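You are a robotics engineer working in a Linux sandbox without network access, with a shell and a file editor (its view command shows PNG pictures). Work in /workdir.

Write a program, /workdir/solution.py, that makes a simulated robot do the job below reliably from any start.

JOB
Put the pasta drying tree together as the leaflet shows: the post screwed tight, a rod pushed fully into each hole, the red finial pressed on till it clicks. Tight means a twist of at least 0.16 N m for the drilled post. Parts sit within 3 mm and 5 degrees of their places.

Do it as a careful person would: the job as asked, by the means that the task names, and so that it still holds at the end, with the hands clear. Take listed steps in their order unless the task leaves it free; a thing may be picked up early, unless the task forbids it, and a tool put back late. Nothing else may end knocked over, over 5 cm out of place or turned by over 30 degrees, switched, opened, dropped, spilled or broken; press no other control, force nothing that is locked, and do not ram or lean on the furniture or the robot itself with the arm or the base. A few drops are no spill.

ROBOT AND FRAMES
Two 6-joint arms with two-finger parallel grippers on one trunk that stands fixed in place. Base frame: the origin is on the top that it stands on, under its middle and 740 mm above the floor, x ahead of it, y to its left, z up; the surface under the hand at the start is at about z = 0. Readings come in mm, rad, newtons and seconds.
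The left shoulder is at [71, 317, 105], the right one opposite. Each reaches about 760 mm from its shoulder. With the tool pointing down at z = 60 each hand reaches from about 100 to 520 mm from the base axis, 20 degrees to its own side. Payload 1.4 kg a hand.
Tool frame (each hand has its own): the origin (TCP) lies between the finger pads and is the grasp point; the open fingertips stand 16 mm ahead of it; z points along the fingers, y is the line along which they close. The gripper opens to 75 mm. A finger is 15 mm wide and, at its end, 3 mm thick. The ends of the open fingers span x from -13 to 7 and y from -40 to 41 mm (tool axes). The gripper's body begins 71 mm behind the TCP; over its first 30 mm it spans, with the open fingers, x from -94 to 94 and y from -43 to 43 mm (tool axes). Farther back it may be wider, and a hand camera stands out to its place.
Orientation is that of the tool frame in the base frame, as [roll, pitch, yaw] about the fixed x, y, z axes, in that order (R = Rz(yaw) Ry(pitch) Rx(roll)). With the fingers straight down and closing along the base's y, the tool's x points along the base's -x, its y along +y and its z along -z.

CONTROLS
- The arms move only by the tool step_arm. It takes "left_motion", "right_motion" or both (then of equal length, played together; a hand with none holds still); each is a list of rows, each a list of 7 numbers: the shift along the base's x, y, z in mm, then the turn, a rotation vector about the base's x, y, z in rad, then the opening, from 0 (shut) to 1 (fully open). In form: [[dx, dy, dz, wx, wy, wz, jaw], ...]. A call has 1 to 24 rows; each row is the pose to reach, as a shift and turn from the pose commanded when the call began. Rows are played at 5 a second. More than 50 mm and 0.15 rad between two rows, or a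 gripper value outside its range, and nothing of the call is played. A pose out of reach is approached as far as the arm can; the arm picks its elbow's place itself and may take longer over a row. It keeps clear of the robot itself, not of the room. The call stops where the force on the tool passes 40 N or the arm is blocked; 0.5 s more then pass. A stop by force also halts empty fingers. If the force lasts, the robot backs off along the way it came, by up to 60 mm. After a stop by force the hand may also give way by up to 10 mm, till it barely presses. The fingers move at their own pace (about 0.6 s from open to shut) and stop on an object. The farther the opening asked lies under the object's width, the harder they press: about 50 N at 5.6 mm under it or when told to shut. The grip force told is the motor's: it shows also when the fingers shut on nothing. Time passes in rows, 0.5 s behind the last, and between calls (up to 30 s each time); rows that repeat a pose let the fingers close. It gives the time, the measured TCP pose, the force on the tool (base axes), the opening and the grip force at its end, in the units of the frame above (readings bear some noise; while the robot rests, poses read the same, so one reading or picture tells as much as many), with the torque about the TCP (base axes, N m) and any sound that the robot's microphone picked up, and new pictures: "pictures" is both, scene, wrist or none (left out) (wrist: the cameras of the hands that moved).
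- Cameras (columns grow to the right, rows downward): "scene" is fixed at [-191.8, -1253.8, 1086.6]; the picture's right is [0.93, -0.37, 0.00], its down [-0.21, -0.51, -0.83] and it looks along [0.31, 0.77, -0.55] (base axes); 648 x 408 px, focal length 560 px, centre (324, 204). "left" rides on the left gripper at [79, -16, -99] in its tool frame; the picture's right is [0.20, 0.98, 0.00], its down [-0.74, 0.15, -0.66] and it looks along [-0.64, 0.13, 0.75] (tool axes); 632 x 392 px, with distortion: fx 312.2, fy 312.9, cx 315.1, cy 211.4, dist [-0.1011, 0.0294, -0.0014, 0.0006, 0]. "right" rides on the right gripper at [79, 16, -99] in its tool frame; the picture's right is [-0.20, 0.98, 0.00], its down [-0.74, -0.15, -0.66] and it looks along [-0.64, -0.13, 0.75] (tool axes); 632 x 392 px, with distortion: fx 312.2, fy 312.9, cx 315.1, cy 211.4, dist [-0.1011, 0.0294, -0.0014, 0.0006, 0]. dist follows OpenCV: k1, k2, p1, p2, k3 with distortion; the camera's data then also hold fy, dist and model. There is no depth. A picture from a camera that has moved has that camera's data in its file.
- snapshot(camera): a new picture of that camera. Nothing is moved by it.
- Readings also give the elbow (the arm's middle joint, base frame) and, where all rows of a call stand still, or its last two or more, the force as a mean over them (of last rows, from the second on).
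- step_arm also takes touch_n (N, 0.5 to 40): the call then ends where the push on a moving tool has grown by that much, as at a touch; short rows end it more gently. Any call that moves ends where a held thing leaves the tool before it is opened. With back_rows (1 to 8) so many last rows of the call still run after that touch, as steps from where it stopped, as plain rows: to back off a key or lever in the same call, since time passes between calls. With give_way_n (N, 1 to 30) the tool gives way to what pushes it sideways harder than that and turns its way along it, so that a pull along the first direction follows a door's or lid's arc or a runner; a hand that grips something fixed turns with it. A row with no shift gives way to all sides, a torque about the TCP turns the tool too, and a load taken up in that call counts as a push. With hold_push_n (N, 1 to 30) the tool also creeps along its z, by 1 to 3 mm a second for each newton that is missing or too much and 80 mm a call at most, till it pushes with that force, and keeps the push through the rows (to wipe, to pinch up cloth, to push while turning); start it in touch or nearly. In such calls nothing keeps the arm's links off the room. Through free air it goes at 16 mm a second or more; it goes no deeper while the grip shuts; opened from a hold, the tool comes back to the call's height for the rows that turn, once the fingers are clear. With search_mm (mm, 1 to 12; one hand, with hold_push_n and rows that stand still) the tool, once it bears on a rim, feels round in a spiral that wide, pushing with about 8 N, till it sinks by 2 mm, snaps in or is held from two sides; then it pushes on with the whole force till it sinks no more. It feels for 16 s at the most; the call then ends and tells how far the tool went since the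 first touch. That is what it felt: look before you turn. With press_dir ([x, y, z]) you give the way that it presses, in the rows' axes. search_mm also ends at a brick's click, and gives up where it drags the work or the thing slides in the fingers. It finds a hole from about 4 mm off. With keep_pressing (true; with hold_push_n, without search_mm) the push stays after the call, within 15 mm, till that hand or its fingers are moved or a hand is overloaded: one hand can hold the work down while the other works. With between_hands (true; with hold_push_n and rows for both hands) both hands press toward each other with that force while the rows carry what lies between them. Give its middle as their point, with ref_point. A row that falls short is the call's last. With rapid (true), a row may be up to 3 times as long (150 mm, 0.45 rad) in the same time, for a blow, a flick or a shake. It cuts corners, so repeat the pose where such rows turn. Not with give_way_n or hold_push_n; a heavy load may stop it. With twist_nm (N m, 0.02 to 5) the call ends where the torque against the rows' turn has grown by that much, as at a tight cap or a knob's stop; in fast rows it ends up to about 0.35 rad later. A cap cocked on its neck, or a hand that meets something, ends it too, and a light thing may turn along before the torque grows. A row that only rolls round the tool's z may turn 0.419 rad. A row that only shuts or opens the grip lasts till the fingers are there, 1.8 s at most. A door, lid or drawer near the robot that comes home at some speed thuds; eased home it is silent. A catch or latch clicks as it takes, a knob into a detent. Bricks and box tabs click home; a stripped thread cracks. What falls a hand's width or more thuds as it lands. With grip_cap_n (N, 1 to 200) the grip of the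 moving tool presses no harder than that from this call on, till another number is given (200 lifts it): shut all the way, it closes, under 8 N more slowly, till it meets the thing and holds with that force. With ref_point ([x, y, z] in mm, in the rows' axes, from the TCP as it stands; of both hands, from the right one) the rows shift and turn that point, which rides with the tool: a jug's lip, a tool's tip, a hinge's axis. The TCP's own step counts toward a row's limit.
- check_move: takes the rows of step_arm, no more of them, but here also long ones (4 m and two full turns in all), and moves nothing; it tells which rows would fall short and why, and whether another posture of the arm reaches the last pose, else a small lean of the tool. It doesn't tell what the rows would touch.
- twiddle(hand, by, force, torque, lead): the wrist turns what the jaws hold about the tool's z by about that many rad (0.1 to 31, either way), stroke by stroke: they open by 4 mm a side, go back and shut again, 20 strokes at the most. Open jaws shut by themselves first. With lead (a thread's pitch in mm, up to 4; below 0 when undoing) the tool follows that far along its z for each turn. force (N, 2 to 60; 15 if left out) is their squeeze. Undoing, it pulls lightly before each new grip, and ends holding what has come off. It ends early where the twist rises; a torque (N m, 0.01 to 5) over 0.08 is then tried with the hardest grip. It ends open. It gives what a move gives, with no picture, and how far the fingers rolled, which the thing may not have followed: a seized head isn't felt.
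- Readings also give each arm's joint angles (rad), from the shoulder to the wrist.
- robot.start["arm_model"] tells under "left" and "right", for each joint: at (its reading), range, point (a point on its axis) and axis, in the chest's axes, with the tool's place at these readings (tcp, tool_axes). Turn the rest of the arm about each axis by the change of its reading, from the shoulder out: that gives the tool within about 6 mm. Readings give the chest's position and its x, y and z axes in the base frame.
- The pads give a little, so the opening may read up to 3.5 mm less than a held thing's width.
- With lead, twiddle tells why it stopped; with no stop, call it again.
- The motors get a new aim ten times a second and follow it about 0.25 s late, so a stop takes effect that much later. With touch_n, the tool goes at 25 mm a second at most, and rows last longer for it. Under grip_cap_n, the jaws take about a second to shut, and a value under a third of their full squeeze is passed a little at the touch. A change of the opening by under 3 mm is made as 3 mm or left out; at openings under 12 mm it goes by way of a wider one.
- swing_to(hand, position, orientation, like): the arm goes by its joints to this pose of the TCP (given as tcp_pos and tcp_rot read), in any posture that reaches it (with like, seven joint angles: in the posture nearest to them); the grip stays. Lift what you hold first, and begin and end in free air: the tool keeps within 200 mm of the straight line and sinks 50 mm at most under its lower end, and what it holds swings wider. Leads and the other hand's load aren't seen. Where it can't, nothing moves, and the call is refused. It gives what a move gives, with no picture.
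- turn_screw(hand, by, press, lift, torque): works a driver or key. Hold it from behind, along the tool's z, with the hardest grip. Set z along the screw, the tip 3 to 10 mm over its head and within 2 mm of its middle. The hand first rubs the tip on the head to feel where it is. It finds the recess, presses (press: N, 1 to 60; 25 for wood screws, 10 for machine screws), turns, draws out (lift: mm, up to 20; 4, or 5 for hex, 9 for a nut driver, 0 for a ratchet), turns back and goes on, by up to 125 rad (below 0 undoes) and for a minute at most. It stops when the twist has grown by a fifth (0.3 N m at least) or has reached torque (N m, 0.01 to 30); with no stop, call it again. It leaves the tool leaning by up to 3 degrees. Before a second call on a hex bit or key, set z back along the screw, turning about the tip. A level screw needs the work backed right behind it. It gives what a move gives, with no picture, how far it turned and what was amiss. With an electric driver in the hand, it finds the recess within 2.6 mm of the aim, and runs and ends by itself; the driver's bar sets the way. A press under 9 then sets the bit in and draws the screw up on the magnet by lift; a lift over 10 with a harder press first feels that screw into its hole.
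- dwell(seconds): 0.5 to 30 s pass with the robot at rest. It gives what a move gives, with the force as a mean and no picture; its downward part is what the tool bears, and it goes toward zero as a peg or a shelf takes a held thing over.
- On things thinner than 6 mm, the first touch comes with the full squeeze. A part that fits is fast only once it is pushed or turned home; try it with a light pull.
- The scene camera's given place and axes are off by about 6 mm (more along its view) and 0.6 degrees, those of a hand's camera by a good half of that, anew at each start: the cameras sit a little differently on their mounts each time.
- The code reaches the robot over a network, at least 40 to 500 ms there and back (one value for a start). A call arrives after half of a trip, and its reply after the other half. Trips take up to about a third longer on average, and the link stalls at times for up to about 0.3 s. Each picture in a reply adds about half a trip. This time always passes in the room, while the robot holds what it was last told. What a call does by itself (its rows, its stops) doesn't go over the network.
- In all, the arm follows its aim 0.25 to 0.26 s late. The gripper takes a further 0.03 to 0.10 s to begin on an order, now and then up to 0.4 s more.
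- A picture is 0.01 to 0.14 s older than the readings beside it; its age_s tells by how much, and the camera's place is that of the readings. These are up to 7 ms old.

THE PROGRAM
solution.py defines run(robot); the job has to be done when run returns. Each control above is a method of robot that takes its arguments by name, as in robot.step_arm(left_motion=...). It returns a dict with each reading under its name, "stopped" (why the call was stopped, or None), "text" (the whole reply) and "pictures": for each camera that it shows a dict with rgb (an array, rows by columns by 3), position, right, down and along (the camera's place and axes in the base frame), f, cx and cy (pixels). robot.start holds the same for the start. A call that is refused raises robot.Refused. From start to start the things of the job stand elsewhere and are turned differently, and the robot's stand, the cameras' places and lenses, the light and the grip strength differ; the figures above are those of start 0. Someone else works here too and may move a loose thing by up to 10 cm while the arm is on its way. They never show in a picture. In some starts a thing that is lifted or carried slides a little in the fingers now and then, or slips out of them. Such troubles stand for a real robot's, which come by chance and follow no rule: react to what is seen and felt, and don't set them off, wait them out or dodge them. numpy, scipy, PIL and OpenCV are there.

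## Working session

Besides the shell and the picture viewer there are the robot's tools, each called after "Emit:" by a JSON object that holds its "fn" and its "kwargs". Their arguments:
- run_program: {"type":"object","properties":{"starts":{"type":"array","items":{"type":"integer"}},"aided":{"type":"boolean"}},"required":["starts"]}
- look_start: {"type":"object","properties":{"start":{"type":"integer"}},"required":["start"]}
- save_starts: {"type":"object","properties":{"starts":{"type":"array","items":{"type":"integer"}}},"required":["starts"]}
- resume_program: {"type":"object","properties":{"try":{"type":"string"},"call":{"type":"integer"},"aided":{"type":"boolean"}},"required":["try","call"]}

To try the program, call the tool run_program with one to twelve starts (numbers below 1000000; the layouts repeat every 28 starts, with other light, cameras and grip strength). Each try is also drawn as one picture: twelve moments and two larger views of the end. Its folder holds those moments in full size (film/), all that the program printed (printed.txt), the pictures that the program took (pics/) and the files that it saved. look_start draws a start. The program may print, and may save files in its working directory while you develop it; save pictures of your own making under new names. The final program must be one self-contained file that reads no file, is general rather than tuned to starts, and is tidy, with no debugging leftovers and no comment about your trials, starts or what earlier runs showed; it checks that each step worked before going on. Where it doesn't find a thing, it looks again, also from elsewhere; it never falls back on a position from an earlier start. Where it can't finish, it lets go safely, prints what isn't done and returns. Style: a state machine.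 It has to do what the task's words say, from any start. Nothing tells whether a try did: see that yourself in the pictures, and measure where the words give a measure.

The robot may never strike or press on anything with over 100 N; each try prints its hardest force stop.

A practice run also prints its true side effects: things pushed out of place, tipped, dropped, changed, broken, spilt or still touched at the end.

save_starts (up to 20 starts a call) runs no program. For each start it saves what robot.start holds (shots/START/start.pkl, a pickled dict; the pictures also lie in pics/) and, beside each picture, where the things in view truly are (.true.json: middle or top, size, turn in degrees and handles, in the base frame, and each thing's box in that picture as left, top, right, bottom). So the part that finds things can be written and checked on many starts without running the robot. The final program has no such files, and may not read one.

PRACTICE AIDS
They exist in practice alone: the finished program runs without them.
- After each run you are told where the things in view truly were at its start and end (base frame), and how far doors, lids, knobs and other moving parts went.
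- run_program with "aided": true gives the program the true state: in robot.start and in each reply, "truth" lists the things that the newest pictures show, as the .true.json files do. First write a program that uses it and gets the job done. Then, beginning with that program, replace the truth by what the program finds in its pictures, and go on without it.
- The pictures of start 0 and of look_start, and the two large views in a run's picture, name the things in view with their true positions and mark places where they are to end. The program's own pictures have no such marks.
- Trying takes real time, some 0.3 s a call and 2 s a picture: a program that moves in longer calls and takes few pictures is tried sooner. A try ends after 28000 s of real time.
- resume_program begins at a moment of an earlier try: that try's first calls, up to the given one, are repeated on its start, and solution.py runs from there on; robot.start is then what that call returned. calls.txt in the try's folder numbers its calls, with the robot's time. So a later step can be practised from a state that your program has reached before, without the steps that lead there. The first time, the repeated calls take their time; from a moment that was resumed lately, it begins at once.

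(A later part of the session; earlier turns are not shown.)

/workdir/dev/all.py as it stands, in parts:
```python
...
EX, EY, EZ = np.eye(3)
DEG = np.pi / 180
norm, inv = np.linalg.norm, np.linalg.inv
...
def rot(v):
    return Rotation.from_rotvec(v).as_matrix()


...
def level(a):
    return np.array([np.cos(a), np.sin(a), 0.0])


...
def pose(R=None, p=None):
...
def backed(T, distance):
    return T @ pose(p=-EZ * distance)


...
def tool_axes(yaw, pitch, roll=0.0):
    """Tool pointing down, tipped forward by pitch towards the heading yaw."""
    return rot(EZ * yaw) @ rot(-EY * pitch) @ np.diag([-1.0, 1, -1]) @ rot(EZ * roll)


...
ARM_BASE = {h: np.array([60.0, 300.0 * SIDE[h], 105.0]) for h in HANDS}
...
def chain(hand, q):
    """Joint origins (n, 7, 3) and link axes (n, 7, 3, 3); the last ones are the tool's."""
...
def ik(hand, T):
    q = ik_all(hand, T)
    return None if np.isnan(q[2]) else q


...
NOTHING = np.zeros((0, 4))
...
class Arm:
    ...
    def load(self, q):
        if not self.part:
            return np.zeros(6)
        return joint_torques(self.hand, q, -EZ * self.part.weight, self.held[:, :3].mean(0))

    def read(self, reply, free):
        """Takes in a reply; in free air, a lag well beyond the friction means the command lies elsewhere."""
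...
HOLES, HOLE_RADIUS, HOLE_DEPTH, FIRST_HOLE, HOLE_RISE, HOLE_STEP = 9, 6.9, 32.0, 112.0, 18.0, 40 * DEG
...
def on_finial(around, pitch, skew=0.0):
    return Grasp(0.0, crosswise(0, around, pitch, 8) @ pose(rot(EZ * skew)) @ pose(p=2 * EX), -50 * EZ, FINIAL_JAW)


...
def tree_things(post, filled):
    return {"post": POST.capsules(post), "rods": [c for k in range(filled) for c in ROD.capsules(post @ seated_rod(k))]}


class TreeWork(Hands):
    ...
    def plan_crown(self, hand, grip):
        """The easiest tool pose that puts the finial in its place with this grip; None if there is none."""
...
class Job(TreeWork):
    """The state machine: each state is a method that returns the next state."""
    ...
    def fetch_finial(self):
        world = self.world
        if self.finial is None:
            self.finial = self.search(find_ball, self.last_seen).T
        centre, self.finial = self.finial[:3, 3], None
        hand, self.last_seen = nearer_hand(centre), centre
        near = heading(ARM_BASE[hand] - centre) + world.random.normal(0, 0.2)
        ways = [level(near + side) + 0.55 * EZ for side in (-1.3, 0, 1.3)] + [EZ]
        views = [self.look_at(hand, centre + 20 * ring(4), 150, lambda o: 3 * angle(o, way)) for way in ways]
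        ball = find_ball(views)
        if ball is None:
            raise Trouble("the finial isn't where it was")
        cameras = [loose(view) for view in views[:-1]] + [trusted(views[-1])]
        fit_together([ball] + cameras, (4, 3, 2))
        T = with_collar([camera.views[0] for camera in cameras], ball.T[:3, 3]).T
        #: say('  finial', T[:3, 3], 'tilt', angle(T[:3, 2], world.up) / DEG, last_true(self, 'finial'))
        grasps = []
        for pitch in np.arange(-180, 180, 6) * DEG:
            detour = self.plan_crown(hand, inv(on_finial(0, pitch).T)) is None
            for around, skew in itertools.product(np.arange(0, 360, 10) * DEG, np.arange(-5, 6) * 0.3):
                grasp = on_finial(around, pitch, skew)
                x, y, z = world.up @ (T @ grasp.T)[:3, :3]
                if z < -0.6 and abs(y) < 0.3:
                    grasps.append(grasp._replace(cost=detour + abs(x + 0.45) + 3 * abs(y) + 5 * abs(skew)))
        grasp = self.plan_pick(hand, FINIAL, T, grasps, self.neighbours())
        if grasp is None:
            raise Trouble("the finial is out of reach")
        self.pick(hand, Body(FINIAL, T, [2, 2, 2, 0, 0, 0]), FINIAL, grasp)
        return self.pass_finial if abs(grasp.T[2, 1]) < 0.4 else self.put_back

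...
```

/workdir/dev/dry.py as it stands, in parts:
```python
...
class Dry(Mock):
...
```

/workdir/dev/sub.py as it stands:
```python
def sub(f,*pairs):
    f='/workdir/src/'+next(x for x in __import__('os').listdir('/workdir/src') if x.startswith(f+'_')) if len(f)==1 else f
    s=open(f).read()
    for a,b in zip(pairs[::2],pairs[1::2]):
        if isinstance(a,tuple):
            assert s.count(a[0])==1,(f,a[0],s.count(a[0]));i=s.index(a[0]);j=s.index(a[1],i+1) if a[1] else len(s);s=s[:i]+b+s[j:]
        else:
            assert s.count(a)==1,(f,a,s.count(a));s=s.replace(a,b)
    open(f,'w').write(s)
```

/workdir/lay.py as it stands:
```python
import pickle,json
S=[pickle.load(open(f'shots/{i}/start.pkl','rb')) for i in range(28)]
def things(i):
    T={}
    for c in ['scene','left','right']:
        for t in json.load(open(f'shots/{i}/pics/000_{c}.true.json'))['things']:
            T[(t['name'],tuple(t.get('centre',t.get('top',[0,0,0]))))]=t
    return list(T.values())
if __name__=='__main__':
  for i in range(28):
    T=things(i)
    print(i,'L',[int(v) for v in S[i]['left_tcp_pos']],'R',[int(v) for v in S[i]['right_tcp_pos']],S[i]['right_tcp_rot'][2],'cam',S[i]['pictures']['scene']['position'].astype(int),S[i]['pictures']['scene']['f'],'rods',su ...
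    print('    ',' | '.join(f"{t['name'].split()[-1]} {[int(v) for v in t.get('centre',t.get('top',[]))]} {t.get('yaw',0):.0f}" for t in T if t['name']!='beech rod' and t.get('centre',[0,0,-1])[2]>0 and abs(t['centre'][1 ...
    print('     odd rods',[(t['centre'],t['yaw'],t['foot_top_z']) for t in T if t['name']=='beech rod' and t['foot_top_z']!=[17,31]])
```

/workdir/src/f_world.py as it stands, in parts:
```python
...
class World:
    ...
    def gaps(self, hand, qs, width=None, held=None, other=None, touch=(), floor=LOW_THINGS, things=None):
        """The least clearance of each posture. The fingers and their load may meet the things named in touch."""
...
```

```bash
cd /workdir && cat src/g_hands.py src/h_tree.py; cat dev/job.py build.py
```

```text
# ------------------------------------------------------- what the hands can do

ASIDE = {h: np.array([0.7 * SIDE[h], -0.45, 0.15, 1.15, 0, 0]) for h in HANDS}
TABLE_SPOTS = np.array([[x, y, 15] for x in (140, 350, 560) for y in range(-660, 700, 220) if (x, y) != (140, 0)], float)

# A way to take a part: how much it is disliked, the tool's pose in the part's axes,
# the step back in tool axes from which the hand comes, and the opening with which it comes.
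Grasp = collections.namedtuple("Grasp", "cost T back jaw")


def crosswise(along, around, pitch, depth):
    """A tool pose across a cylinder, in the cylinder's axes; the camera is towards its lower end.

    The tool points the way around, dips by pitch towards that end, and has the axis depth ahead of its TCP."""
    z = level(around)
    return backed(pose(np.column_stack([-EZ, np.cross(EZ, z), z]) @ rot(EY * pitch), EZ * along), depth)


def elevation(out):
    return np.arcsin(out[2])


def nearer_hand(point):
    return min(HANDS, key=lambda hand: norm(point - ARM_BASE[hand]))


class Hands:
    """Planned moves, looks and grasps."""

    def __init__(self, robot):
        self.rig = Rig(robot)
        self.arms, self.world = self.rig.arms, World(self.rig)

    def carrier(self, part):
        return next((hand for hand in HANDS if self.arms[hand].part is part), None)

    def go(self, hand, q, jaw=None, oust=True, **allow):
        """Moves through free air; with oust, the other hand makes way if it must and can."""
        if q is None:
            raise Trouble(f"the {hand} arm can't reach")
        self.withdraw(hand)
        allow["width"] = max(self.arms[hand].width, jaw or 0)
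        other, path = OTHER[hand], None
        if oust and (other not in self.rig.touching or self.arms[other].jaw):
            if self.world.gaps(hand, q, **allow) >= min(25, self.world.gaps(hand, q, other=NOTHING, **allow)):
                path = self.world.route(hand, q, 300, **allow)
            if path is None:
                self.go(other, ASIDE[other], oust=False)
        if path is None:
            path = self.world.route(hand, q, 2000, **allow)
        self.rig.follow(hand, path, 0.75 if self.arms[hand].part is POST else 1.0, jaw)

    def stand_aside(self, hand):
        if abs(self.arms[hand].q - ASIDE[hand]).max() > 0.1:
            self.go(hand, ASIDE[hand])

    def slide(self, hand, T, pace=0.4, **options):
        self.rig.follow(hand, self.world.straight(hand, self.arms[hand].pose, T, spare=0.0), pace, **options)

    def look(self, hand):
        view = self.rig.look(hand)
        view.screens = self.world.screens(hand)
        return view

    def look_at(self, hand, points, distance, dislike, touch=()):
        self.withdraw(hand)
        self.go(hand, self.world.viewpoint(hand, points, distance, dislike, touch), None if self.arms[hand].part else OPEN, False)
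        return self.look(hand)

    def search(self, finder, near):
        """Looks over the table, ever farther from a place, till finder makes something of the views."""
        spots = TABLE_SPOTS + self.world.random.normal(0, 30, TABLE_SPOTS.shape) * [1, 1, 0]
        spots = [near * [1, 1, 0]] * 3 + sorted(spots, key=lambda spot: norm(spot - near))
        free = [hand for hand in HANDS if hand not in self.rig.touching and not self.arms[hand].part]
        views = []
        for i, spot in enumerate(spots):
            hand = min(free, key=lambda h: norm(spot - ARM_BASE[h]))
            if OTHER[hand] in free:
                self.stand_aside(OTHER[hand])
            out = unit(EZ + 0.45 * level(2.1 * i))
            q = self.world.viewpoint(hand, spot + 70 * ring(5), 300, lambda o: 2 * angle(o, out))
            if q is not None:
                self.go(hand, q, OPEN)
                views.append(self.look(hand))
            if views and i in (2, 7, 14, len(spots) - 1):
                found = finder(views)
                if found:
                    return found
        raise Trouble("a part is nowhere to be seen")

    def close_on(self, hand, part, T, grasp):
        """Advances from the step back to a pose and grips there."""
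        arm = self.arms[hand]
        arm.grasp = grasp
        self.rig.touching.add(hand)
        self.slide(hand, T, 0.3)
        self.rig.set_jaw(hand, 0)
        if not arm.holds(part):
            raise Trouble(f"the {hand} hand missed the {part.name}")

    def let_go(self, hand):
        arm = self.arms[hand]
        self.rig.set_jaw(hand, arm.grasp.jaw if arm.grasp else OPEN)
        arm.carry()

    def leave(self, hand, grasp):
        """Lets go of a part that its seat now bears; grasp tells the way out."""
        arm = self.arms[hand]
        arm.carry()
        arm.grasp = grasp
        self.rig.relax(hand)
        self.let_go(hand)

    def withdraw(self, hand):
        """Backs out of a grasp, turning a little if the straight way is shut."""
        arm = self.arms[hand]
        if arm.grasp is None:
            return
        clear, ways = arm.pose @ pose(p=arm.grasp.back), []
        for size in np.linspace(0, 0.4, 80):
            turn = self.world.random.normal(0, size, 3) * [1, 0.6, 0.3]
            path = self.world.straight(hand, arm.pose, clear @ pose(rot(turn)), spare=0.0)
            if path is not None:
                gap = self.world.gaps(hand, path, held=NOTHING, touch=["table", "post", "rod"], floor=0).min()
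                ways.append((min(gap, 6) - 10 * norm(turn), path))
        self.rig.follow(hand, max(ways, key=lambda way: way[0], default=(0, None))[1], 0.5, rest=0)
        arm.grasp = None
        self.rig.touching.discard(hand)

    def plan_pick(self, hand, part, T, grasps, neighbours):
        """The best liked grasp that a hand can make on a lying part, with its fingers clear of the neighbours."""
        best = None
        for grasp in sorted(grasps, key=lambda g: g.cost):
            if best and best.cost <= grasp.cost:
                break
            allow = dict(width=grasp.jaw, held=NOTHING, other=NOTHING, touch=["table", "loose " + part.name])
            path = self.world.approach(hand, T @ grasp.T, grasp.back, 6, 0.05, floor=0, **allow)
            if path is not None:
                centres, radii = arm_spheres(hand, path, grasp.jaw)
                cost = grasp.cost + max(0, 3 - (capsule_gaps(centres, neighbours) - radii).min()) / 2
                cost += max(0, 12 - self.world.gaps(hand, path, floor=25, **allow).min()) / 3 + 20 * max(0, 0.1 - slack(path).min())
                best = min(best or grasp._replace(cost=cost), grasp._replace(cost=cost), key=lambda g: g.cost)
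        return best

    def pick(self, hand, seen, part, grasp):
        """Takes up a lying part, after fitting it to a last look from close by."""
        arm = self.arms[hand]
        self.go(hand, self.world.reach(hand, seen.T @ grasp.T @ pose(p=grasp.back), 0.0), grasp.jaw, floor=35)
        self.world.things.pop("loose " + part.name, None)
        fit_together([seen, trusted(self.look(hand))], (8, 4, 2))
        if not seen.plain(0.6, 16):
            raise Trouble(f"the {part.name} isn't where it was")
        self.close_on(hand, part, seen.T @ grasp.T, grasp)
        arm.carry(part, part.centred(inv(arm.pose) @ seen.T))
        arm.grasp = grasp._replace(back=(grasp.back + 60 * self.world.up @ arm.pose[:3, :3]) / 2)
        self.withdraw(hand)
        if not arm.holds(part):
            raise Trouble(f"the {part.name} didn't come along")

    def meetings(self, giver, grasps):
        """Random pairs of a pose of the giving hand and a grasp that the other hand can reach, the easiest first."""
        world, taker, arm = self.world, OTHER[giver], self.arms[giver]
        tools = random_turns(world.random, 100000)
        tools[:, :3, 3] = world.random.uniform([140, -420, 90], [520, 420, 460], (len(tools), 3))
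        given = ik_all(giver, tools)
        easy = np.flatnonzero(world.within(giver, tools, given, 0.15))[:6000]
        easy = easy[world.gaps(giver, given[easy], OPEN, other=NOTHING) > 20].repeat(60)
        tools, given, choice = tools[easy], given[easy], world.random.integers(len(grasps), size=len(easy))
        targets = tools @ arm.grip @ np.array([grasp.T for grasp in grasps])[choice]
        taken = ik_all(taker, targets)
        cost = sum(np.maximum(0, 0.4 - slack(q)) + 0.15 * q[:, 4] ** 2 for q in (given, taken))
        cost += 0.05 * abs((given - arm.q) * JOINT_COST).max(1) + tools[:, 2, 3] / 200 + abs(tools[:, 1, 3]) / 600
        cost += np.array([grasp.cost for grasp in grasps])[choice]
        easy = np.flatnonzero(world.within(taker, targets, taken, 0.15))
        return [(tools[i], grasps[choice[i]]) for i in easy[np.argsort(cost[easy])]]

    def plan_meeting(self, giver, offer):
        """Where the other hand can take a part over, by one of the grasps that offer() draws at random."""
        world, taker, arm = self.world, OTHER[giver], self.arms[giver]

        def room(grasp):
            gaps = [tool_gap(giver, arm.width + eased, arm.grip @ grasp.T @ pose(p=t * grasp.back), width)
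                    for eased, t, width in ((0, 0, arm.width), (14, 0, arm.width), (0, 0, grasp.jaw), (0, 0.5, grasp.jaw), (0, 1, grasp.jaw))]
            return min(gaps)

        offers = [(grasp, room(grasp)) for grasp in (offer() for _ in range(600))]
        grasps = [grasp._replace(cost=grasp.cost + max(0, 6 - gap) / 6) for grasp, gap in offers if gap > 1]
        for tool, grasp in self.meetings(giver, grasps) if grasps else ():
            giving = world.approach(giver, tool, -55 * EZ, 15, width=OPEN, held=NOTHING, other=NOTHING)
            taking = world.approach(taker, tool @ arm.grip @ grasp.T, grasp.back, 20, width=grasp.jaw, other=NOTHING)
            if giving is not None and taking is not None:
                palm = world.body(giver, giving[-1], arm.width, NOTHING)[:FIRST_FINGER_BALL]
                if world.gaps(taker, taking, grasp.jaw, other=palm).min() > 18:
                    return giving[-1], taking[0], grasp
        raise Trouble("the hands find no place to meet")

    def hand_over(self, giver, offer):
        given, waiting, grasp = self.plan_meeting(giver, offer)
        taker = OTHER[giver]
        giving, taking = self.arms[giver], self.arms[taker]
        part = giving.part
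        self.go(giver, given)
        self.go(taker, waiting, grasp.jaw, False)
        seen = self.in_hand(giver)
        fit_together([seen, trusted(self.look(giver))], (10, 6, 3, 2))
        theirs = loose(self.look(giver))
        seen = Body(part, seen.T if seen.plain() else giving.pose @ giving.grip, seen.spread / 2, seen.about, carrier=theirs)
        fit_together([seen, theirs, trusted(self.look(taker))], (8, 5, 3, 2, 1.5))
        if not seen.plain():
            raise Trouble(f"the {part.name} isn't seen in the {giver} hand")
        self.rig.touching.add(giver)
        self.close_on(taker, part, seen.T @ grasp.T, grasp)
        taking.carry(part, part.centred(inv(taking.pose) @ seen.T))
        giving.carry()
        taking.grasp, giving.grasp = None, Grasp(0, None, -55 * EZ, part.width + 16)
        self.let_go(giver)
        self.withdraw(giver)
        self.rig.touching.clear()
        if not taking.holds(part):
            raise Trouble(f"the {part.name} was lost between the hands")

    def enter(self, hand, measure, sunk):
        """Pecks at a seat till the carried part has sunk that far into it; returns what measure told last, and the depth.

        measure() tells the tool pose that puts the part on the seat's mouth, the way out, and the part's end in tool axes."""
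        arm = self.arms[hand]
        arm.bias = np.zeros(6)

        def offset():
            mouth, out, end = told = measure()
            off = apply(arm.pose, end) - apply(mouth, end)
            #: say('  off', _n(self.rig), across(off, out), 'depth', -off @ out)
            return told, across(off, out), -off @ out

        mouth, out, end = measure()
        for _ in range(10):
            self.rig.creep(hand, shifted(mouth, 4 * out), out, end)
            (mouth, out, end), aside, depth = offset()
            if norm(aside) > 1.8:
                continue
            self.rig.touching.add(hand)
            arm.grasp = Grasp(0, None, 25 * out @ arm.pose[:3, :3], arm.width + 25)
            self.rig.press(hand, out * (depth - 4) - aside / 2, [-2.5 * out], end)
            for drag in (2.0, 3.0, None):
                told, aside, depth = offset()
                if depth > sunk and norm(aside) < 2.5:
                    return told, depth
                if drag is None or norm(aside) > 5:
                    break
                self.rig.press(hand, np.zeros(3), [-unit(aside) * drag, np.zeros(3)], end)
            self.withdraw(hand)
        raise Trouble(f"the {arm.part.name} doesn't find its seat")

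    def in_hand(self, hand):
        """The carried part as a body that may have slid between the pads."""
        arm = self.arms[hand]
        return Body(arm.part, arm.pose @ arm.grip, [4, 0.8, 4, 0.08 if arm.part is FINIAL else 0.012, 0.08, 0.03], inv(arm.grip)[:3, 3])

    def lay_down(self, hand, avoid):
        """Sets the carried part on the table, as flat as the grip allows and clear of these capsules."""
        world, arm, options = self.world, self.arms[hand], []
        for _ in range(4000):
            T = pose(tool_axes(*world.random.uniform([-2, 0, -2.4], [2, 1.5, 2.4])), world.random.uniform([150, -450, 0], [400, 450, 0]))
            T = shifted(T, -world.up * (world.height(apply(T, arm.held[:, :3])) - arm.held[:, 3]).min())
            if world.reach(hand, T) is not None and capsule_gaps(apply(T, arm.held[:, :3]), avoid).min() > 45:
                options.append((world.height(apply(T, arm.held[:, :3])).mean() + abs(T[1, 3]) / 20, T))
        for _, T in sorted(options, key=lambda option: option[0]):
            back = 70 * world.up @ T[:3, :3]
            path = world.approach(hand, T, back, other=NOTHING, touch=["table"], floor=25)
            if path is not None:
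                self.go(hand, path[0])
                self.rig.touching.add(hand)
                arm.grasp = Grasp(0, None, back, arm.width + 20)
                self.slide(hand, T, 0.15)
                self.let_go(hand)
                return self.withdraw(hand)
        raise Trouble(f"no place to lay the {arm.part.name} down")


# ----------------------------------------------------------- working the tree

FLIP = pose(rot(EY * np.pi))
CROWN = pose(p=EZ * (POST_LENGTH + COLLAR_END))
POST_DEPTH, POST_BACK, POST_JAW = 4.0, -55 * EZ, 66.0
ROD_SLANT, ROD_JAW, FINIAL_JAW = 12 * DEG, 34.0, 58.0
HARDEST_PUSH, HOLDER_SHARE, TREE_WEIGHT = 34.0, 0.78, 5.0


def lengthwise(around, tail=42.0):
    """The grasp for pushing a rod: nearly along it, with that much of its upper end between the fingers."""
    T = pose(rot(EZ * around), EZ * (ROD_LENGTH / 2 - tail)) @ FLIP @ pose(rot(-EY * ROD_SLANT)) @ pose(p=6 * EX)
    return Grasp(0.0, T, (tail + 30) * T[2, :3], ROD_JAW + 6)
< truncated lines 295-307 >
...s(post @ seated_rod(k))]}


class TreeWork(Hands):
    """Seeing, holding and turning the tree. The hand nearer to it is the holder, the other the pusher.

    filled counts the rods that are home; proud is how far the next one stands out, once it sticks in its hole."""

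    def __init__(self, robot):
        super().__init__(robot)
        self.post, self.tight, self.filled, self.proud, self.crowned = None, False, 0, None, False
        self.holder, self.pusher = HANDS

    def stood_up(self, post):
        return turned(post, turn_onto(post[:3, 2], self.world.up), apply(post, EZ * 150))

    def place_tree(self, post):
        post = self.stood_up(post)
        self.post = shifted(post, self.world.up * (FOOT_HEIGHT - self.world.height(post[:3, 3])))
        self.world.things.update(tree_things(self.post, self.filled))
        self.world.things["rod"] = [] if self.proud is None else ROD.capsules(self.post @ seated_rod(self.filled, self.proud))
        self.world.things["finial"] = FINIAL.capsules(self.post @ CROWN @ pose(p=8 * EZ)) if self.crowned else []

    def tree_bodies(self, turn=0.08):
        """The tree as bodies to fit, the post first."""
        post = Body(drilled(range(self.filled, HOLES)) if self.tight else POST, self.post, [4, 4, 3, 0.008, 0.008, turn], EZ * 150)
        rods = [Body(ROD, self.post @ seated_rod(k), [0.3, 0.3, 0.7, 0.008, 0.008, 0], -EZ * 60, carrier=post)
                for k in range(self.filled)]
        foot = Body(FOOT, self.post, [0.3, 0.3, 0.3 if self.tight else 5, 0, 0, 0], carrier=post)
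        return [post, foot] + rods

    def see_tree(self, *views, swing=0.0):
        """Corrects the tree's place, and its turn by as much as swing."""
        bodies = self.tree_bodies(0.0 if swing else 0.08)[:2 if swing else None]
        fit_together(bodies + [trusted(*views)], (12, 6, 3, 2, 1.5))
        if not bodies[0].plain(0.35 if swing else 0.55):
            raise Trouble("the tree isn't where it was")
        if swing:
            self.place_tree(with_holes(views, bodies[0].T, self.filled, swing)[1])
            return self.see_tree(*views)
        self.place_tree(bodies[0].T)
        return bodies

    def swing_path(self, hand, T):
        """The way to another pose for a hand whose open fingers are round the post; None if there is none."""
        arm = self.arms[hand]
        if arm.grasp is None or norm(apply(inv(self.post), arm.pose[:3, 3])[:2]) > 20:
            return None
        path = self.world.straight(hand, arm.pose, T, EZ * POST_DEPTH)
        return None if path is None or self.world.gaps(hand, path, touch=["post"], floor=25).min() < 4 else path

    def grip_post(self, hand, height, yaw, pitch):
        T = on_post(self.post, height, yaw, pitch)
        swing = self.swing_path(hand, T)
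        if swing is None:
            self.go(hand, self.world.reach(hand, T @ pose(p=POST_BACK), 0.02), POST_JAW, floor=25)
        else:
            self.rig.follow(hand, swing, 0.9)
        self.see_tree(self.look(hand))
        self.close_on(hand, POST, on_post(self.post, height, yaw, pitch), Grasp(0, None, POST_BACK, POST_JAW))

    def plan_stroke(self, hand, wanted, drift, watched=False):
        """The grip from which a hand can draw the post aside by drift and turn it the farthest, clockwise above 0.

        Unless it watches, the other hand stands aside. Returns the angle and the grip's height, yaw and pitch, or None."""
        world, way, plans = self.world, np.copysign(1, wanted), []
        yaws = heading(self.post[:3, 3] - ARM_BASE[hand]) + way * np.arange(1.7, -1.71, -0.1)
        mate = self.arms[OTHER[hand]]
        other = world.body(mate.hand, mate.q if watched else ASIDE[mate.hand], mate.width, NOTHING) + [0, 0, 0, 15]
        allow = dict(width=POST_JAW, held=NOTHING, other=other, touch=["post"], floor=25)
        for height, pitch in itertools.product((180, 225, 264), (0.1, 0.35, 0.6)):
            poses = [on_post(self.post, height, yaw, pitch) for yaw in yaws]
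            qs = [None if world.reach(hand, shifted(T, drift), 0.1) is None else world.reach(hand, T, 0.1) for T in poses] + [None]
            for first, T in enumerate(poses):
                last = first
                while qs[last] is not None and (last - first - 1) / 10 < abs(wanted):
                    things = tree_things(self.post @ pose(rot(EZ * (yaws[last] - yaws[first]))), self.filled)
                    if (last - first) % 3 == 0 and world.gaps(hand, qs[last], things=things, **allow) < 6:
                        break
                    last += 1
                if last > first:
                    turn = min(abs(wanted), (last - first - 1) / 10)
                    worth = turn - height / 3000 - pitch / 5 - 0.03 * max(q[4] ** 2 for q in qs[first:last])
                    plans.append((worth, way * turn, height, yaws[first], pitch))
        for _, turn, *place in sorted(plans, reverse=True):
            T = on_post(self.post, *place)
            if world.approach(hand, T, POST_BACK, 6, **allow) is not None or self.swing_path(hand, T) is not None:
                return turn, place
        return None

    def best_stroke(self, wanted, drift):
        """The empty hand that can make the most of a stroke, by preference the holder, and its plan."""
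        plans = {hand: self.plan_stroke(hand, wanted, drift) for hand in HANDS if not self.arms[hand].part}
        if not any(plans.values()):
            raise Trouble("no room to turn the post")
        hand = max((h for h in plans if plans[h]), key=lambda h: abs(plans[h][0]) + 0.3 * (h == self.holder))
        return hand, plans[hand]

    def stroke(self, hand, plan, press, drift):
        """Turns the post while pressing it down and drawing it aside by drift."""
        arm, (turn, place) = self.arms[hand], plan
        self.grip_post(hand, *place)
        start, up = arm.pose, self.world.up
        poses = [shifted(turned(start, rot(-up * turn * t), apply(start, EZ * POST_DEPTH)), t * drift)
                 for t in np.linspace(0, 1, 5 + int(abs(turn) / 0.1))]
        self.rig.follow(hand, ik_all(hand, np.array(poses)), 0.3 if drift.any() else 0.8, push=(-up * press, EZ * POST_DEPTH))
        self.rig.lean({hand: (ik(hand, shifted(arm.pose, up * ((start - arm.pose)[:3, 3] @ up))), np.zeros(3), np.zeros(3))})
        self.place_tree(arm.pose @ inv(start) @ self.post)
        self.let_go(hand)

    def plan_push(self, post, grip):
        """The strongest way to push a rod into the next hole.

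        Returns the force that it allows, the holder's height, yaw and pitch, and the rod's turn about itself."""
        world, k = self.world, self.filled
        hole, things = post @ hole_frame(k), tree_things(post, k)
        out, holds, pushes = hole[:3, 2], [], []
        back = (rod_ends(grip)[0] @ grip[:3, 2] + ROD_LENGTH + 26) * grip[:3, 2]
        for around in np.arange(0, 360, 15) * DEG:
            T = post @ seated_rod(k) @ pose(rot(EZ * around)) @ inv(grip)
            path = world.approach(self.pusher, T, back, 8, 0.1, width=ROD_JAW, held=NOTHING, other=NOTHING, things=things, floor=35)
            if path is not None:
                force = min(world.strength(self.pusher, q, -out, grip[:3, 3]) for q in path[1:])
                pushes.append((force, 3 * slack(path).min(), path, around))
        for yaw, (rise, pitch) in itertools.product(np.arange(-100, 101, 10) * DEG + heading(out),
                                                    [(12, 0.0), (16, 0.17), (20, 0.35)] if pushes else []):
            place = min(hole_mouth(k)[2] + rise, POST_LENGTH - 9), yaw, pitch
            T = on_post(post, *place)
            path = world.approach(self.holder, T, POST_BACK, 3, 0.1, width=POST_JAW, held=NOTHING, other=NOTHING,
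                                  things=tree_things(post, k + 1), touch=["post"], floor=25)
            if path is not None:
                force = world.strength(self.holder, path[-1], out, apply(inv(T), hole[:3, 3])) / HOLDER_SHARE
                force = min(force, 22 / max(abs(out @ level(yaw)), 0.1))
                holds.append((force, 3 * slack(path).min(), world.body(self.holder, path[-1], POST_JAW, NOTHING), place))

        def worth(pair):
            return min(pair[0][0], pair[1][0], HARDEST_PUSH) + sum(0.03 * force + ease for force, ease, _, _ in pair)

        for push, hold in sorted(itertools.product(pushes, holds), key=worth, reverse=True)[:60]:
            if world.gaps(self.pusher, push[2], ROD_JAW, NOTHING, hold[2], floor=0, things={}).min() > 12:
                return min(push[0], hold[0], HARDEST_PUSH), hold[3], push[3]
        return 0.0, None, None

    def plan_crown(self, hand, grip):
        """The easiest tool pose that puts the finial in its place with this grip; None if there is none."""
        world, plans = self.world, []
        for turn in np.arange(0, 360, 10) * DEG:
            T = self.post @ CROWN @ pose(rot(EZ * turn)) @ inv(grip)
            paths = [world.approach(hand, T, back, 8, 0.1, width=FINIAL_JAW, held=NOTHING, other=NOTHING, touch=["post"])
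                     for back in (40 * world.up @ T[:3, :3], -40 * EZ)]
            if all(path is not None for path in paths):
                plans.append((min(slack(np.vstack(paths)).min(), 0.4) - 0.2 * abs(paths[0][0, 4]), T))
        return max(plans, key=lambda plan: plan[0], default=(0, None))[1]

    def plan_press(self, top):
        """The strongest way to press down on a point with shut fingertips: force, hand, tool axes and fingertip."""
        world, plans, hull = self.world, [], np.vstack(finger_hulls(0)[:2])
        for hand, yaw, pitch, roll in itertools.product(HANDS, np.arange(-1.3, 1.31, 0.1), np.arange(0.6, 1.5, 0.08), np.arange(-2, 2.1, 0.2)):
            axes = tool_axes(heading(top - ARM_BASE[hand]) + yaw, pitch, roll)
            tip = hull[(hull @ axes[2] + hull[:, 2] / 20).argmin()]
            T = pose(axes, top - axes @ tip)
            q = world.reach(hand, T, 0.1) if tip[2] > 0 else None
            if q is not None:
                plans.append((world.strength(hand, q, -world.up, tip), hand, T, tip))
        for force, hand, T, tip in sorted(plans, key=lambda plan: -plan[0]):
            if world.approach(hand, T, 25 * world.up @ T[:3, :3], 12, width=20, other=NOTHING, touch=["finial"]) is not None:
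                return min(force, HARDEST_PUSH), hand, T[:3, :3], tip
        raise Trouble("the finial's top is out of reach")

SKIP_RODS = 0; STOP = None; FIRST = None
def _tracer(J):
    """Logs chosen locals whenever chosen lines have run."""
    import sys, linecache
def _wrap(cls, name, after):
    f = getattr(cls, name)
    def g(s, *a, **k):
        r = f(s, *a, **k); after(s, r, *a, **k); return r
    setattr(cls, name, g)
def _n(rig): return rig.robot.first + len(rig.robot.log) - 1
_fit = fit_together; FITS = []; _J = []
def fit_together(bodies, reaches):
    import sys
    caller = sys._getframe(1); who = caller.f_code.co_name
    if who == 'fit': caller = caller.f_back; who = caller.f_code.co_name
    if who in ('find_foot', 'find_lying_post', 'rod_from_streak', 'find_ball', '<listcomp>'): return _fit(bodies, reaches)
    T0 = [b.T for b in bodies]; pre = [(b.part and b.part.name, b.T, b.spread, b.about, [(v.tag, v.camera, v.doubt) for v in b.views], [bodies.index(m) for m in b.moved_by]) for b in bodies]
    _fit(bodies, reaches)
    FITS.append(dict(n=_n(_J[0].rig), who=who, pre=pre, filled=_J[0].filled, reaches=reaches, T=[b.T for b in bodies], q=[(b.share, b.count) for b in bodies],
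                     pics=[(v.tag, [v.project(moved_outline(b.T, b.part.outline(apply(inv(b.T), v.eye)))[:, 0]).astype(np.float32) for b in bodies if b.part]) for c in bodies for v in c.views]))
    if V > 2 or min([b.share for b in bodies if b.part][:1]) < .75: say('   fit', _n(_J[0].rig), who, *['%s %.2f/%d %s' % (b.part.name, b.share, b.count, apply(b.T, b.about) - apply(T, b.about)) for b, T in zip(bodies, T0) if b.part][:2])
_look = Rig.look; VIEWS = {}
def _look2(s, hand, margin=3):
    v = _look(s, hand, margin); v.tag = len(s.robot.log) - 1; o = s.arms[OTHER[hand]]; VIEWS[v.tag] = (hand, s.arms[hand].pose, s.arms[hand].width, v.camera, o.q, o.width); return v
Rig.look = _look2
_wrap(Rig, 'creep', lambda s, r, hand, T, out, point: V > 2 and say('   creep', _n(s), apply(s.arms[hand].pose, point) - apply(T, point)))
_wrap(TreeWork, 'stroke', lambda s, r, hand, plan, *a, **k: V > 1 + (not s.tight) and say('  stroke', _n(s.rig), hand, np.r_[plan[0], plan[1]] * [1 / DEG, 1, 1 / DEG, 1]))
_wrap(Hands, 'close_on', lambda s, r, hand, part, T, g: V > 2 and say('   closed', _n(s.rig), hand, part.name, s.arms[hand].width, (inv(T) @ s.arms[hand].pose)[:3, 3]))
def last_true(J, *names):
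    r = next((r for k, _, r in J.rig.robot.log[::-1] if k == 'snapshot'), {})
    return [(t['name'][-4:], t['centre'], t.get('yaw'), t.get('tilt')) for t in r.get('truth', []) if any(n in t['name'] for n in names) and 'board' not in t['name']]
def experiment(robot, J):
    if J is None: J = Job(robot); J.state = 'survey'
    _J.append(J); J.state = FIRST or J.state
    try:
        for i in range(600):
            if J.state is None or (STOP and i and STOP(J)): break
            t = time.process_time(); name = J.state
            nxt = J.step(getattr(J, name)) if hasattr(J, 'step') else getattr(J, name)()
            J.state = nxt and nxt.__name__
            if SKIP_RODS and J.state == 'turn_tree': J.state = 'press_finial' if J.crowned else 'pass_finial' if J.carrier(FINIAL) else 'fetch_finial'
            keep('cp_%d_%s' % (_n(J.rig), J.state), J); say(name, '->', _n(J.rig), 't', int(J.rig.reply['time']), 'cpu', int(time.process_time() - t))
    finally:
        pickle.dump((FITS, VIEWS), open('fits.pkl', 'wb'))
V = 2
"""build.py experiment.py [checkpoint.frz] [guard seconds] [NAME=value ...]: dev build of solution.py. '#: code' lines in src are dev-only."""
import sys,glob,base64,os,re
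parts=''.join(open(f).read() for f in sorted(glob.glob('src/[a-z]_*.py')))
if sys.argv[1]=='final':
    s=re.sub(r'(?m)^ *#: .*\n','',parts);compile(s,'solution.py','exec');open('solution.py','w').write(s);sys.exit()
parts=re.sub(r'(?m)^( *)#: ',r'\1',parts)
cp=next((a for a in sys.argv[2:] if a.endswith('.frz')),None);sec=next((int(a) for a in sys.argv[2:] if a.isdigit()),900)
s=parts+open('dev/guard.py').read()+open('dev/rec.py').read()+open(sys.argv[1]).read()+''.join(a+'\n' for a in sys.argv[2:] if '=' in a)
s+=f'''
STATE={base64.b64encode(open(cp,'rb').read()) if cp else None!r}
def run(robot):
    _guard({sec});robot=Rec(robot);robot.first={int(os.path.basename(cp).split('_')[1]) if cp else 0}
    try: experiment(robot, thaw(base64.b64decode(STATE),robot) if STATE else None)
    except BaseException as e: say('EXC',robot.first+len(robot.log)-1,repr(e),[(f.name,f.lineno) for f in traceback.extract_tb(e.__traceback__)][1:])
    finally: robot.save()
'''
compile(s,'solution.py','exec');open('solution.py','w').write(s)
```

```bash
cd /workdir && sed -n 15,32p src/h_tree.py && cat dry && cat dev/guard.py dev/rec.py o
```

```text
    return Grasp(0.0, T, (tail + 30) * T[2, :3], ROD_JAW + 6)


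def on_finial(around, pitch, skew=0.0):
    return Grasp(0.0, crosswise(0, around, pitch, 8) @ pose(rot(EZ * skew)) @ pose(p=2 * EX), -50 * EZ, FINIAL_JAW)


def on_post(post, height, yaw, pitch):
    """A tool pose round the standing post; yaw is the tool's heading in the base frame."""
    return post @ crosswise(height, yaw - heading(post[:3, 0]), pitch, POST_DEPTH)


def tree_things(post, filled):
    return {"post": POST.capsules(post), "rods": [c for k in range(filled) for c in ROD.capsules(post @ seated_rod(k))]}


class TreeWork(Hands):
    """Seeing, holding and turning the tree. The hand nearer to it is the holder, the other the pusher.
#!/bin/bash
cd /workdir; export OMP_NUM_THREADS=1; echo "$@" | tr ' ' '\n' | timeout 570 xargs -P2 -n1 python3 dev/dry.py 2>&1 | uniq -c | sed 's/^ *//' | cut -c1-220

def _guard(seconds):
    import os, signal, sys, threading, traceback
    def late(*a):
        raise KeyboardInterrupt('watchdog')
    try:
        signal.signal(signal.SIGALRM, late); signal.alarm(int(seconds))
    except Exception as e:
        print('no alarm', e)
    def kill():
        print('WATCHDOG kill')
        for f in sys._current_frames().values(): print(''.join(traceback.format_stack(f)))
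        sys.stdout.flush(); os._exit(1)
    t = threading.Timer(seconds + 60, kill); t.daemon = True; t.start()

import pickle, time, traceback, io, base64, zlib
class Rec:
    def __init__(s, robot):
        s._r = robot; s.Refused = robot.Refused; s.start = robot.start; s.log = []; s.note('start', {}, robot.start); s.t0 = time.time(); s.first = 0
    def note(s, name, a, r):
        r = dict(r); r['pictures'] = {c: {k: v for k, v in p.items() if k != 'rgb'} for c, p in r.get('pictures', {}).items()}
        s.log.append((name, a, r))
    def __getattr__(s, name):
        def f(**a):
            if len(s.log) > 5000: raise KeyboardInterrupt('too many calls')
            r = getattr(s._r, name)(**a); s.note(name, a, r); return r
        return f
    def save(s): pickle.dump(s.log, open('log.pkl', 'wb'))
def extra(r): return [l for l in r['text'].split('\n') if not l.startswith(('left_', 'right_', 'chest', 'time')) and 'allow a turn' not in l]
np.set_printoptions(precision=1, suppress=True, linewidth=170)
def freeze(obj):
    class P(pickle.Pickler):
        def persistent_id(s, o):
            if isinstance(o, Rec): return 'robot'
            if isinstance(o, Part): return next(k for k, v in globals().items() if v is o and k.isupper())
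            if isinstance(o, dict) and 'pictures' in o and 'text' in o: return 'reply'
            if isinstance(o, type) and globals().get(o.__name__) is o and o.__module__ == Rec.__module__: return o.__name__
    b = io.BytesIO(); P(b, 4).dump(obj); return zlib.compress(b.getvalue(), 1)
def thaw(data, robot=None):
    class U(pickle.Unpickler):
        def persistent_load(s, k): return robot if k == 'robot' else (robot and robot.start) if k == 'reply' else globals()[k]
    o = U(io.BytesIO(zlib.decompress(data))).load()
    if hasattr(o, 'rig'): o.rig.robot = robot
    return o
def keep(name, obj): open(name + '.frz', 'wb').write(freeze(obj))
def mark(job, name):
    r = job.rig.robot; keep('cp_%d_%s' % (r.first + len(r.log) - 1, name), job); say('MARK', r.first + len(r.log) - 1, name)
def say(*a):
    with open('out.txt', 'a') as f: print(*[round(float(x), 2) if isinstance(x, (float, np.floating)) else x for x in a], file=f)
def true(job, *names, camera='scene'):
    r = job.rig.robot.snapshot(camera=camera) if camera else job.rig.robot.log[-1][2]
    return [(t['name'][-4:], t['centre'], t.get('yaw'), t.get('tilt')) for t in r.get('truth', []) if any(n in t['name'] for n in names) and 'board' not in t['name']]
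def feel(J,h,tag=''):
    a=J.arms[h];r=J.rig.robot.dwell(seconds=1.0);J.rig.take(r)
    tau=jacobian(h,a.motors).T@np.r_[np.array(r[h+'_force'])/1000,r[h+'_ft_torque']]
    say(tag,'lag',((a.aim-a.motors)*1000).round(),'tau/K',(-tau/STIFFNESS*1000).round(),'F',r[h+'_force'],'p',a.pose[:3,3],extra(r))

def resync(J):
    """Rebuilds the commands by wiggling in free air."""
    for h,a in J.arms.items():
        if h in J.rig.touching: continue
        J.rig.touching.add(h);c=a.aim.copy();Q=[]
        for s in (1,-1,1,-1):
            J.rig.play({h:paced(h,np.array([a.aim,c+s*np.array([.02,.03,-.03,.04,.04,.04]),c]),0.3)},rest=2);Q.append(a.motors)
        a.command=fk(h,np.mean(Q,0));J.rig.touching.discard(h);J.rig.take(J.rig.reply)
def near_true(J,name,p,camera=None):
    T=true(J,name,camera=camera);return min(T,key=lambda t:norm(np.array(t[1])-p)) if T else None
#!/bin/bash
cd /workdir; n=${1:-$(ls runs | tail -1 | cut -d_ -f1)}
for r in runs/${n}*; do echo "== $r"; (grep -v "Warning\|^  " $r/printed.txt | head -30; cat $r/out.txt) 2>/dev/null | sed 's/\. / /g; s/\.0\b//g; s/  */ /g; s/np.float64//g' | tr -d "',"; done; date
```

```bash
cd /workdir && python3 - <<'E'
exec(open('dev/sub.py').read())
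sub('i','''        for pitch in np.arange(-180, 180, 6) * DEG:
            detour = self.plan_crown(hand, inv(on_finial(0, pitch).T)) is None
            for around, skew in itertools.product(np.arange(0, 360, 10) * DEG, np.arange(-5, 6) * 0.3):
                grasp = on_finial(around, pitch, skew)
''','''        for pitch in np.arange(-180, 180, 6) * DEG:
            detour = self.plan_crown(hand, inv(on_finial(0, pitch).T)) is None
            for around, skew in itertools.product(np.arange(0, 360, 6) * DEG, np.r_[0, 0, 0, np.arange(-5, 6) * 0.3]):
                grasp = on_finial(*world.random.uniform(-3, 3, 2) * DEG + [around, pitch], skew)
''')
E
time ./dry 17 2 4 19
```

```text
1 The tree is put together.
1 2 done [28, 28, 28, 28, 28, 28, 28, 28, 28, 28] pass 2 find 2 sim 1258 cpu 42
3    ! fetch_finial 9 the finial is out of reach [('fetch_finial', 2349)]
1 Not done: the finial isn't pressed on.
1 17 FAIL [29, 29, 30, 28, 28, 28, 28, 28, 28, 28] pass -1 find 4 sim 1330 cpu 56
1 The tree is put together.
1 4 done [28, 28, 28, 28, 28, 28, 28, 28, 28, 28] pass 1 find 2 sim 1295 cpu 42
1 The tree is put together.
1 19 done [28, 28, 28, 30, 28, 28, 28, 28, 28, 28] pass 0 find 2 sim 1214 cpu 38
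real	1m36.455s
user	2m55.434s
sys	0m4.608s
```

```bash
cd /workdir && cat dev/dry.py && python3 - <<'E'
from lay import *
import numpy as np
for i in range(28):
    t=[x for x in things(i) if 'finial' in x['name']]
    print(i,[(x['centre'],x.get('yaw'),x.get('tilt'), round(float(min(np.hypot(x['centre'][0]-60,x['centre'][1]-s*300) for s in (1,-1))))) for x in t])
E
```

```text
__name__='x';exec(open('/workdir/dev/mock.py').read())
import lay,traceback
class Dry(Mock):
    def __init__(s,start):s.start=s.last=start;s.i=s.n=0;s.cmd={};s.t=0;s.part=None
    def step_arm(s,**a):
        r=Mock.step_arm(s,**a);s.t+=0.9+0.2*max(len(v) for v in a.values());r['stopped']=None;r['text']='click'
        for h in HANDS:
            if r[h+'_grip_width']==0:r[h+'_grip_width']=W.get(h,0)
        return r
W={}
def fit_together(bodies,reaches):
    for b in bodies:b.share,b.count=1,100
_co=Hands.close_on
def co(s,h,part,*a):W[h]=part.width;_co(s,h,part,*a)
Hands.close_on=co
def look(s,h,margin=3):
    s.robot.t+=.5;v=copy.copy(V0);v.place(s.arms[h].pose@s.arms[h].model.mount);return v
Rig.look=look;Rig.lean=Rig.press=lambda *a:None
_aim=Arm.aim_for;Arm.aim_for=lambda s,q,way,push=None:q-s.model.error(q,way,s.load(q))+STICTION*way
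def enter(s,h,measure,sunk):
    told=mouth,out,end=measure();s.rig.creep(h,shifted(mouth,4*out),out,end);s.slide(h,shifted(mouth,-(sunk+2)*out));s.rig.touching.add(h);a=s.arms[h];a.grasp=Grasp(0,None,25*out@a.pose[:3,:3],a.width+25);return told,4
Hands.enter=enter
def push_rod(s):
    a=s.arms[s.pusher];s.slide(s.pusher,shifted(a.pose,-s.entry[1]*(28 if s.proud is None else s.proud)));again=s.proud is None and s.filled==i%9;s.proud=6*again;s.needed=17;a.grasp=lengthwise(0,ROD_LENGTH-norm(s.entry[2]));a.carry();A.append(int(s.allowed))
    s.let_go(s.pusher);s.withdraw(s.pusher);s.let_go(s.holder);return s.check_rod
Job.push_rod=push_rod
Job.see_finial=lambda s,h:(s.post@CROWN,0)
grain_turn=lambda a,b:1.0*(J.screwed>1400*DEG);foot_grain=lambda *a:0
find_foot=lambda v:Body(FOOT,pose(p=J.post[:3,3]),1);find_ball=lambda v:Body(BALL,FIN,1);with_collar=lambda v,c:Body(BALL,FIN,1)
with_holes=lambda v,T,*a:(1,T);vote=lambda *a:np.ones(3);rod_contrast=lambda v,p,w:(np.zeros(p.shape[:-1]),0)
Job.best_rods=lambda s,v:[pose(frame_along(EX),[330,-SIDE[s.holder]*200,24])]
def setback(s,why):
    print('   !',st.__name__,s.filled,why,[(f.name,f.lineno) for f in traceback.extract_tb(getattr(why,'__traceback__',None))][1:]) if why!='the rod stands out' else 0;s.setbacks[s.stage()]+=3
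Job.setback=setback
for i in map(int,sys.argv[1:]):
    T=lay.things(i%28);g=lambda n:[t for t in T if n in t['name'] and 'board' not in t['name']];V0=View(lay.S[i%28]['pictures']['left'],np.eye(4))
    J=Job(Dry(lay.S[i%28]));J.rig.play({h:J.rig.rows(h,[HOME]) for h in HANDS});t0=time.time();A=[]
    J.foot=pose(p=np.r_[g('foot')[0]['centre'][:2],24]);p=g('post')[0];z=level((p['yaw']+90)*DEG);J.post=pose(frame_along(z)@rot(EZ*i),p['centre']-143.5*z)
    J.rods=[pose(frame_along(level(t['yaw']*DEG)),t['centre']) for t in g('rod')]
    f=(g('finial') or [dict(centre=[480,300,26],yaw=0,tilt=0)])[0];FIN=pose(rot(EZ*(f['yaw']*DEG+i//28))@rot(EY*DEG*[f.get('tilt',0),101,180][i//28]),f['centre']);J.finial=FIN;print(FIN) if os.environ.get('V') else 0
    st=J.fetch_post;C=collections.Counter()
    try:
        for n in range(200):
            C[st.__name__]+=1;st=J.step(st)
            if i>=28 and st==J.fetch_rod:J.filled=9;J.place_tree(J.post@pose(rot(-EZ*8*HOLE_STEP)));J.rods=[];st=J.retighten
            if st is None:break
    except Exception:traceback.print_exc()
    print(i,'done' if C['finish'] else 'FAIL',A,'pass',C['pass_finial']-1,'find',C['find_tree'],'sim',int(J.rig.robot.t),'cpu',int(time.time()-t0),flush=True)
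0 [([514.0, 600.0, 26.0], -131.0, 0, 544)]
1 [([577.0, 451.0, 26.0], -4.0, 0, 539)]
2 [([513.0, 196.0, 26.0], 10.0, 0, 465)]
3 [([578.0, 444.0, 18.0], -135.0, 180, 538)]
4 [([402.0, 395.0, 26.0], -171.0, 0, 355)]
5 [([506.0, 452.0, 26.0], 78.0, 0, 471)]
6 [([462.0, 325.0, 26.0], -25.0, 0, 403)]
7 [([174.0, 81.0, 18.0], 82.0, 0, 247)]
8 []
9 [([524.0, 403.0, 26.0], -53.0, 0, 475)]
10 [([429.0, 696.0, 18.0], 147.0, 0, 541)]
11 [([288.0, 327.0, 18.0], 8.0, 0, 230)]
12 [([285.0, 665.0, 26.0], -153.0, 0, 429)]
13 [([517.0, 270.0, 26.0], -105.0, 0, 458)]
14 [([202.0, 682.0, 18.0], -51.0, 0, 408)]
15 [([592.0, 435.0, 26.0], -157.0, 0, 549)]
16 []
17 [([693.0, 400.0, 18.0], 18.0, 101, 641)]
18 [([380.0, 686.0, 18.0], -111.0, 0, 501)]
19 [([371.0, 691.0, 18.0], -21.0, 64, 500)]
20 [([547.0, 144.0, 26.0], 55.0, 0, 511)]
21 [([610.0, 410.0, 18.0], 165.0, 0, 561)]
22 [([519.0, 287.0, 26.0], -174.0, 0, 459)]
23 [([284.0, 363.0, 18.0], -91.0, 0, 233)]
24 [([600.0, 427.0, 18.0], 93.0, 0, 555)]
25 [([557.0, 469.0, 26.0], 139.0, 0, 525)]
26 [([539.0, 405.0, 26.0], 121.0, 0, 490)]
27 [([470.0, 157.0, 26.0], 18.0, 0, 434)]
```

```bash
cd /workdir && cat > dev/t27.py <<'E'
import sys; sys.argv=sys.argv[:1]
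exec(open('dev/dry.py').read())
J=Job(Dry(lay.S[17]));w=J.world;w.base=np.zeros(3)
np.set_printoptions(precision=2,suppress=True,linewidth=150)
for dist in (600,620,641,660,680):
  c=ARM_BASE['left']*[1,1,0]+level(.157)*dist+EZ*18;row=[]
  for pitch in np.arange(.5,1.3,.06):
    T=pose(tool_axes(.157,pitch),c);T=backed(T,8)@pose(p=2*EX);q=ik('left',T)
    row.append('%.2f:%s'%(pitch,None if q is None else '%.2f/%d'%(q[2],w.gaps('left',q,58,NOTHING,NOTHING,['table'],0)[0])))
  print(dist,*row)
E
python3 dev/t27.py; grep -n "1.1)" src/f_world.py; python3 - <<'E'
import pickle
s=pickle.load(open('/workdir/shots/17/start.pkl','rb'))
for j in s['arm_model']['left']['joints'] if 'joints' in s['arm_model']['left'] else s['arm_model']['left']: print(j)
E
```

```text
600 0.50:None 0.56:-0.92/46 0.62:-0.69/37 0.68:-0.53/29 0.74:-0.39/21 0.80:-0.28/13 0.86:-0.18/4 0.92:-0.08/-3 0.98:-0.00/-12 1.04:0.07/-20 1.10:0.14/-29 1.16:0.20/-37 1.22:0.25/-45 1.28:0.29/-53
620 0.50:None 0.56:None 0.62:-1.00/37 0.68:-0.75/29 0.74:-0.58/21 0.80:-0.44/13 0.86:-0.32/4 0.92:-0.22/-3 0.98:-0.13/-12 1.04:-0.05/-20 1.10:0.02/-29 1.16:0.08/-37 1.22:0.14/-45 1.28:0.19/-53
641 0.50:None 0.56:None 0.62:None 0.68:None 0.74:-0.83/21 0.80:-0.64/13 0.86:-0.50/4 0.92:-0.38/-3 0.98:-0.28/-12 1.04:-0.19/-20 1.10:-0.11/-29 1.16:-0.04/-37 1.22:0.01/-45 1.28:0.06/-53
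660 0.50:None 0.56:None 0.62:None 0.68:None 0.74:None 0.80:-0.91/13 0.86:-0.70/4 0.92:-0.55/-3 0.98:-0.43/-12 1.04:-0.33/-20 1.10:-0.25/-29 1.16:-0.17/-37 1.22:-0.11/-45 1.28:-0.06/-53
680 0.50:None 0.56:None 0.62:None 0.68:None 0.74:None 0.80:None 0.86:-1.03/4 0.92:-0.79/-3 0.98:-0.63/-12 1.04:-0.51/-20 1.10:-0.41/-29 1.16:-0.32/-37 1.22:-0.25/-45 1.28:-0.19/-53
98:        return (abs(q[..., 4]) < 1.41 - spare) & (q[..., 2] > 2 * spare - 1.1) & (norm(wrist, axis=-1) > 70) & \
at
range
point
axis
slides
tcp
tool_axes
```

```bash
cd /workdir && cat > dev/t27.py <<'E'
import sys; sys.argv=sys.argv[:1]
exec(open('dev/dry.py').read())
J=Job(Dry(lay.S[17]));w=J.world;w.base=np.zeros(3)
np.set_printoptions(precision=2,suppress=True,linewidth=150)
print([t['centre'] for t in lay.things(17) if 'foot' in t['name']])
c=np.array([693,400,18.])
T=pose(tool_axes(.157,.8),c);T=backed(T,8)@pose(p=2*EX);q=ik('left',T);print(chain('left',q)[0][0])
for y in (170,140,100):
  print(y,[int(w.gaps('left',q,58,NOTHING,NOTHING,['table'],-100,tree_things(pose(rot(EZ*(a*DEG-8*HOLE_STEP)),[370,y,24]),9))[0]) for a in range(-90,-450,-30)])
print(HOLE_STEP)
E
python3 dev/t27.py
```

```text
[[317.0, 214.0, 20.0]]
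[[ 60.   300.   105.  ]
 [ 79.76 303.12 105.  ]
 [298.34 337.64 248.96]
 [545.97 376.74 221.12]
 [598.4  385.03 169.56]
 [598.4  385.03 169.56]
 [685.96 398.88  22.14]]
170 [-4, -13, -3, -7, -22, -8, -25, 9, 28, 12, 0, 7]
140 [14, 13, 23, 9, 2, 14, 4, 37, 47, 28, 24, 32]
100 [47, 49, 57, 41, 40, 51, 44, 75, 70, 59, 62, 58]
0.6981317007977318
```

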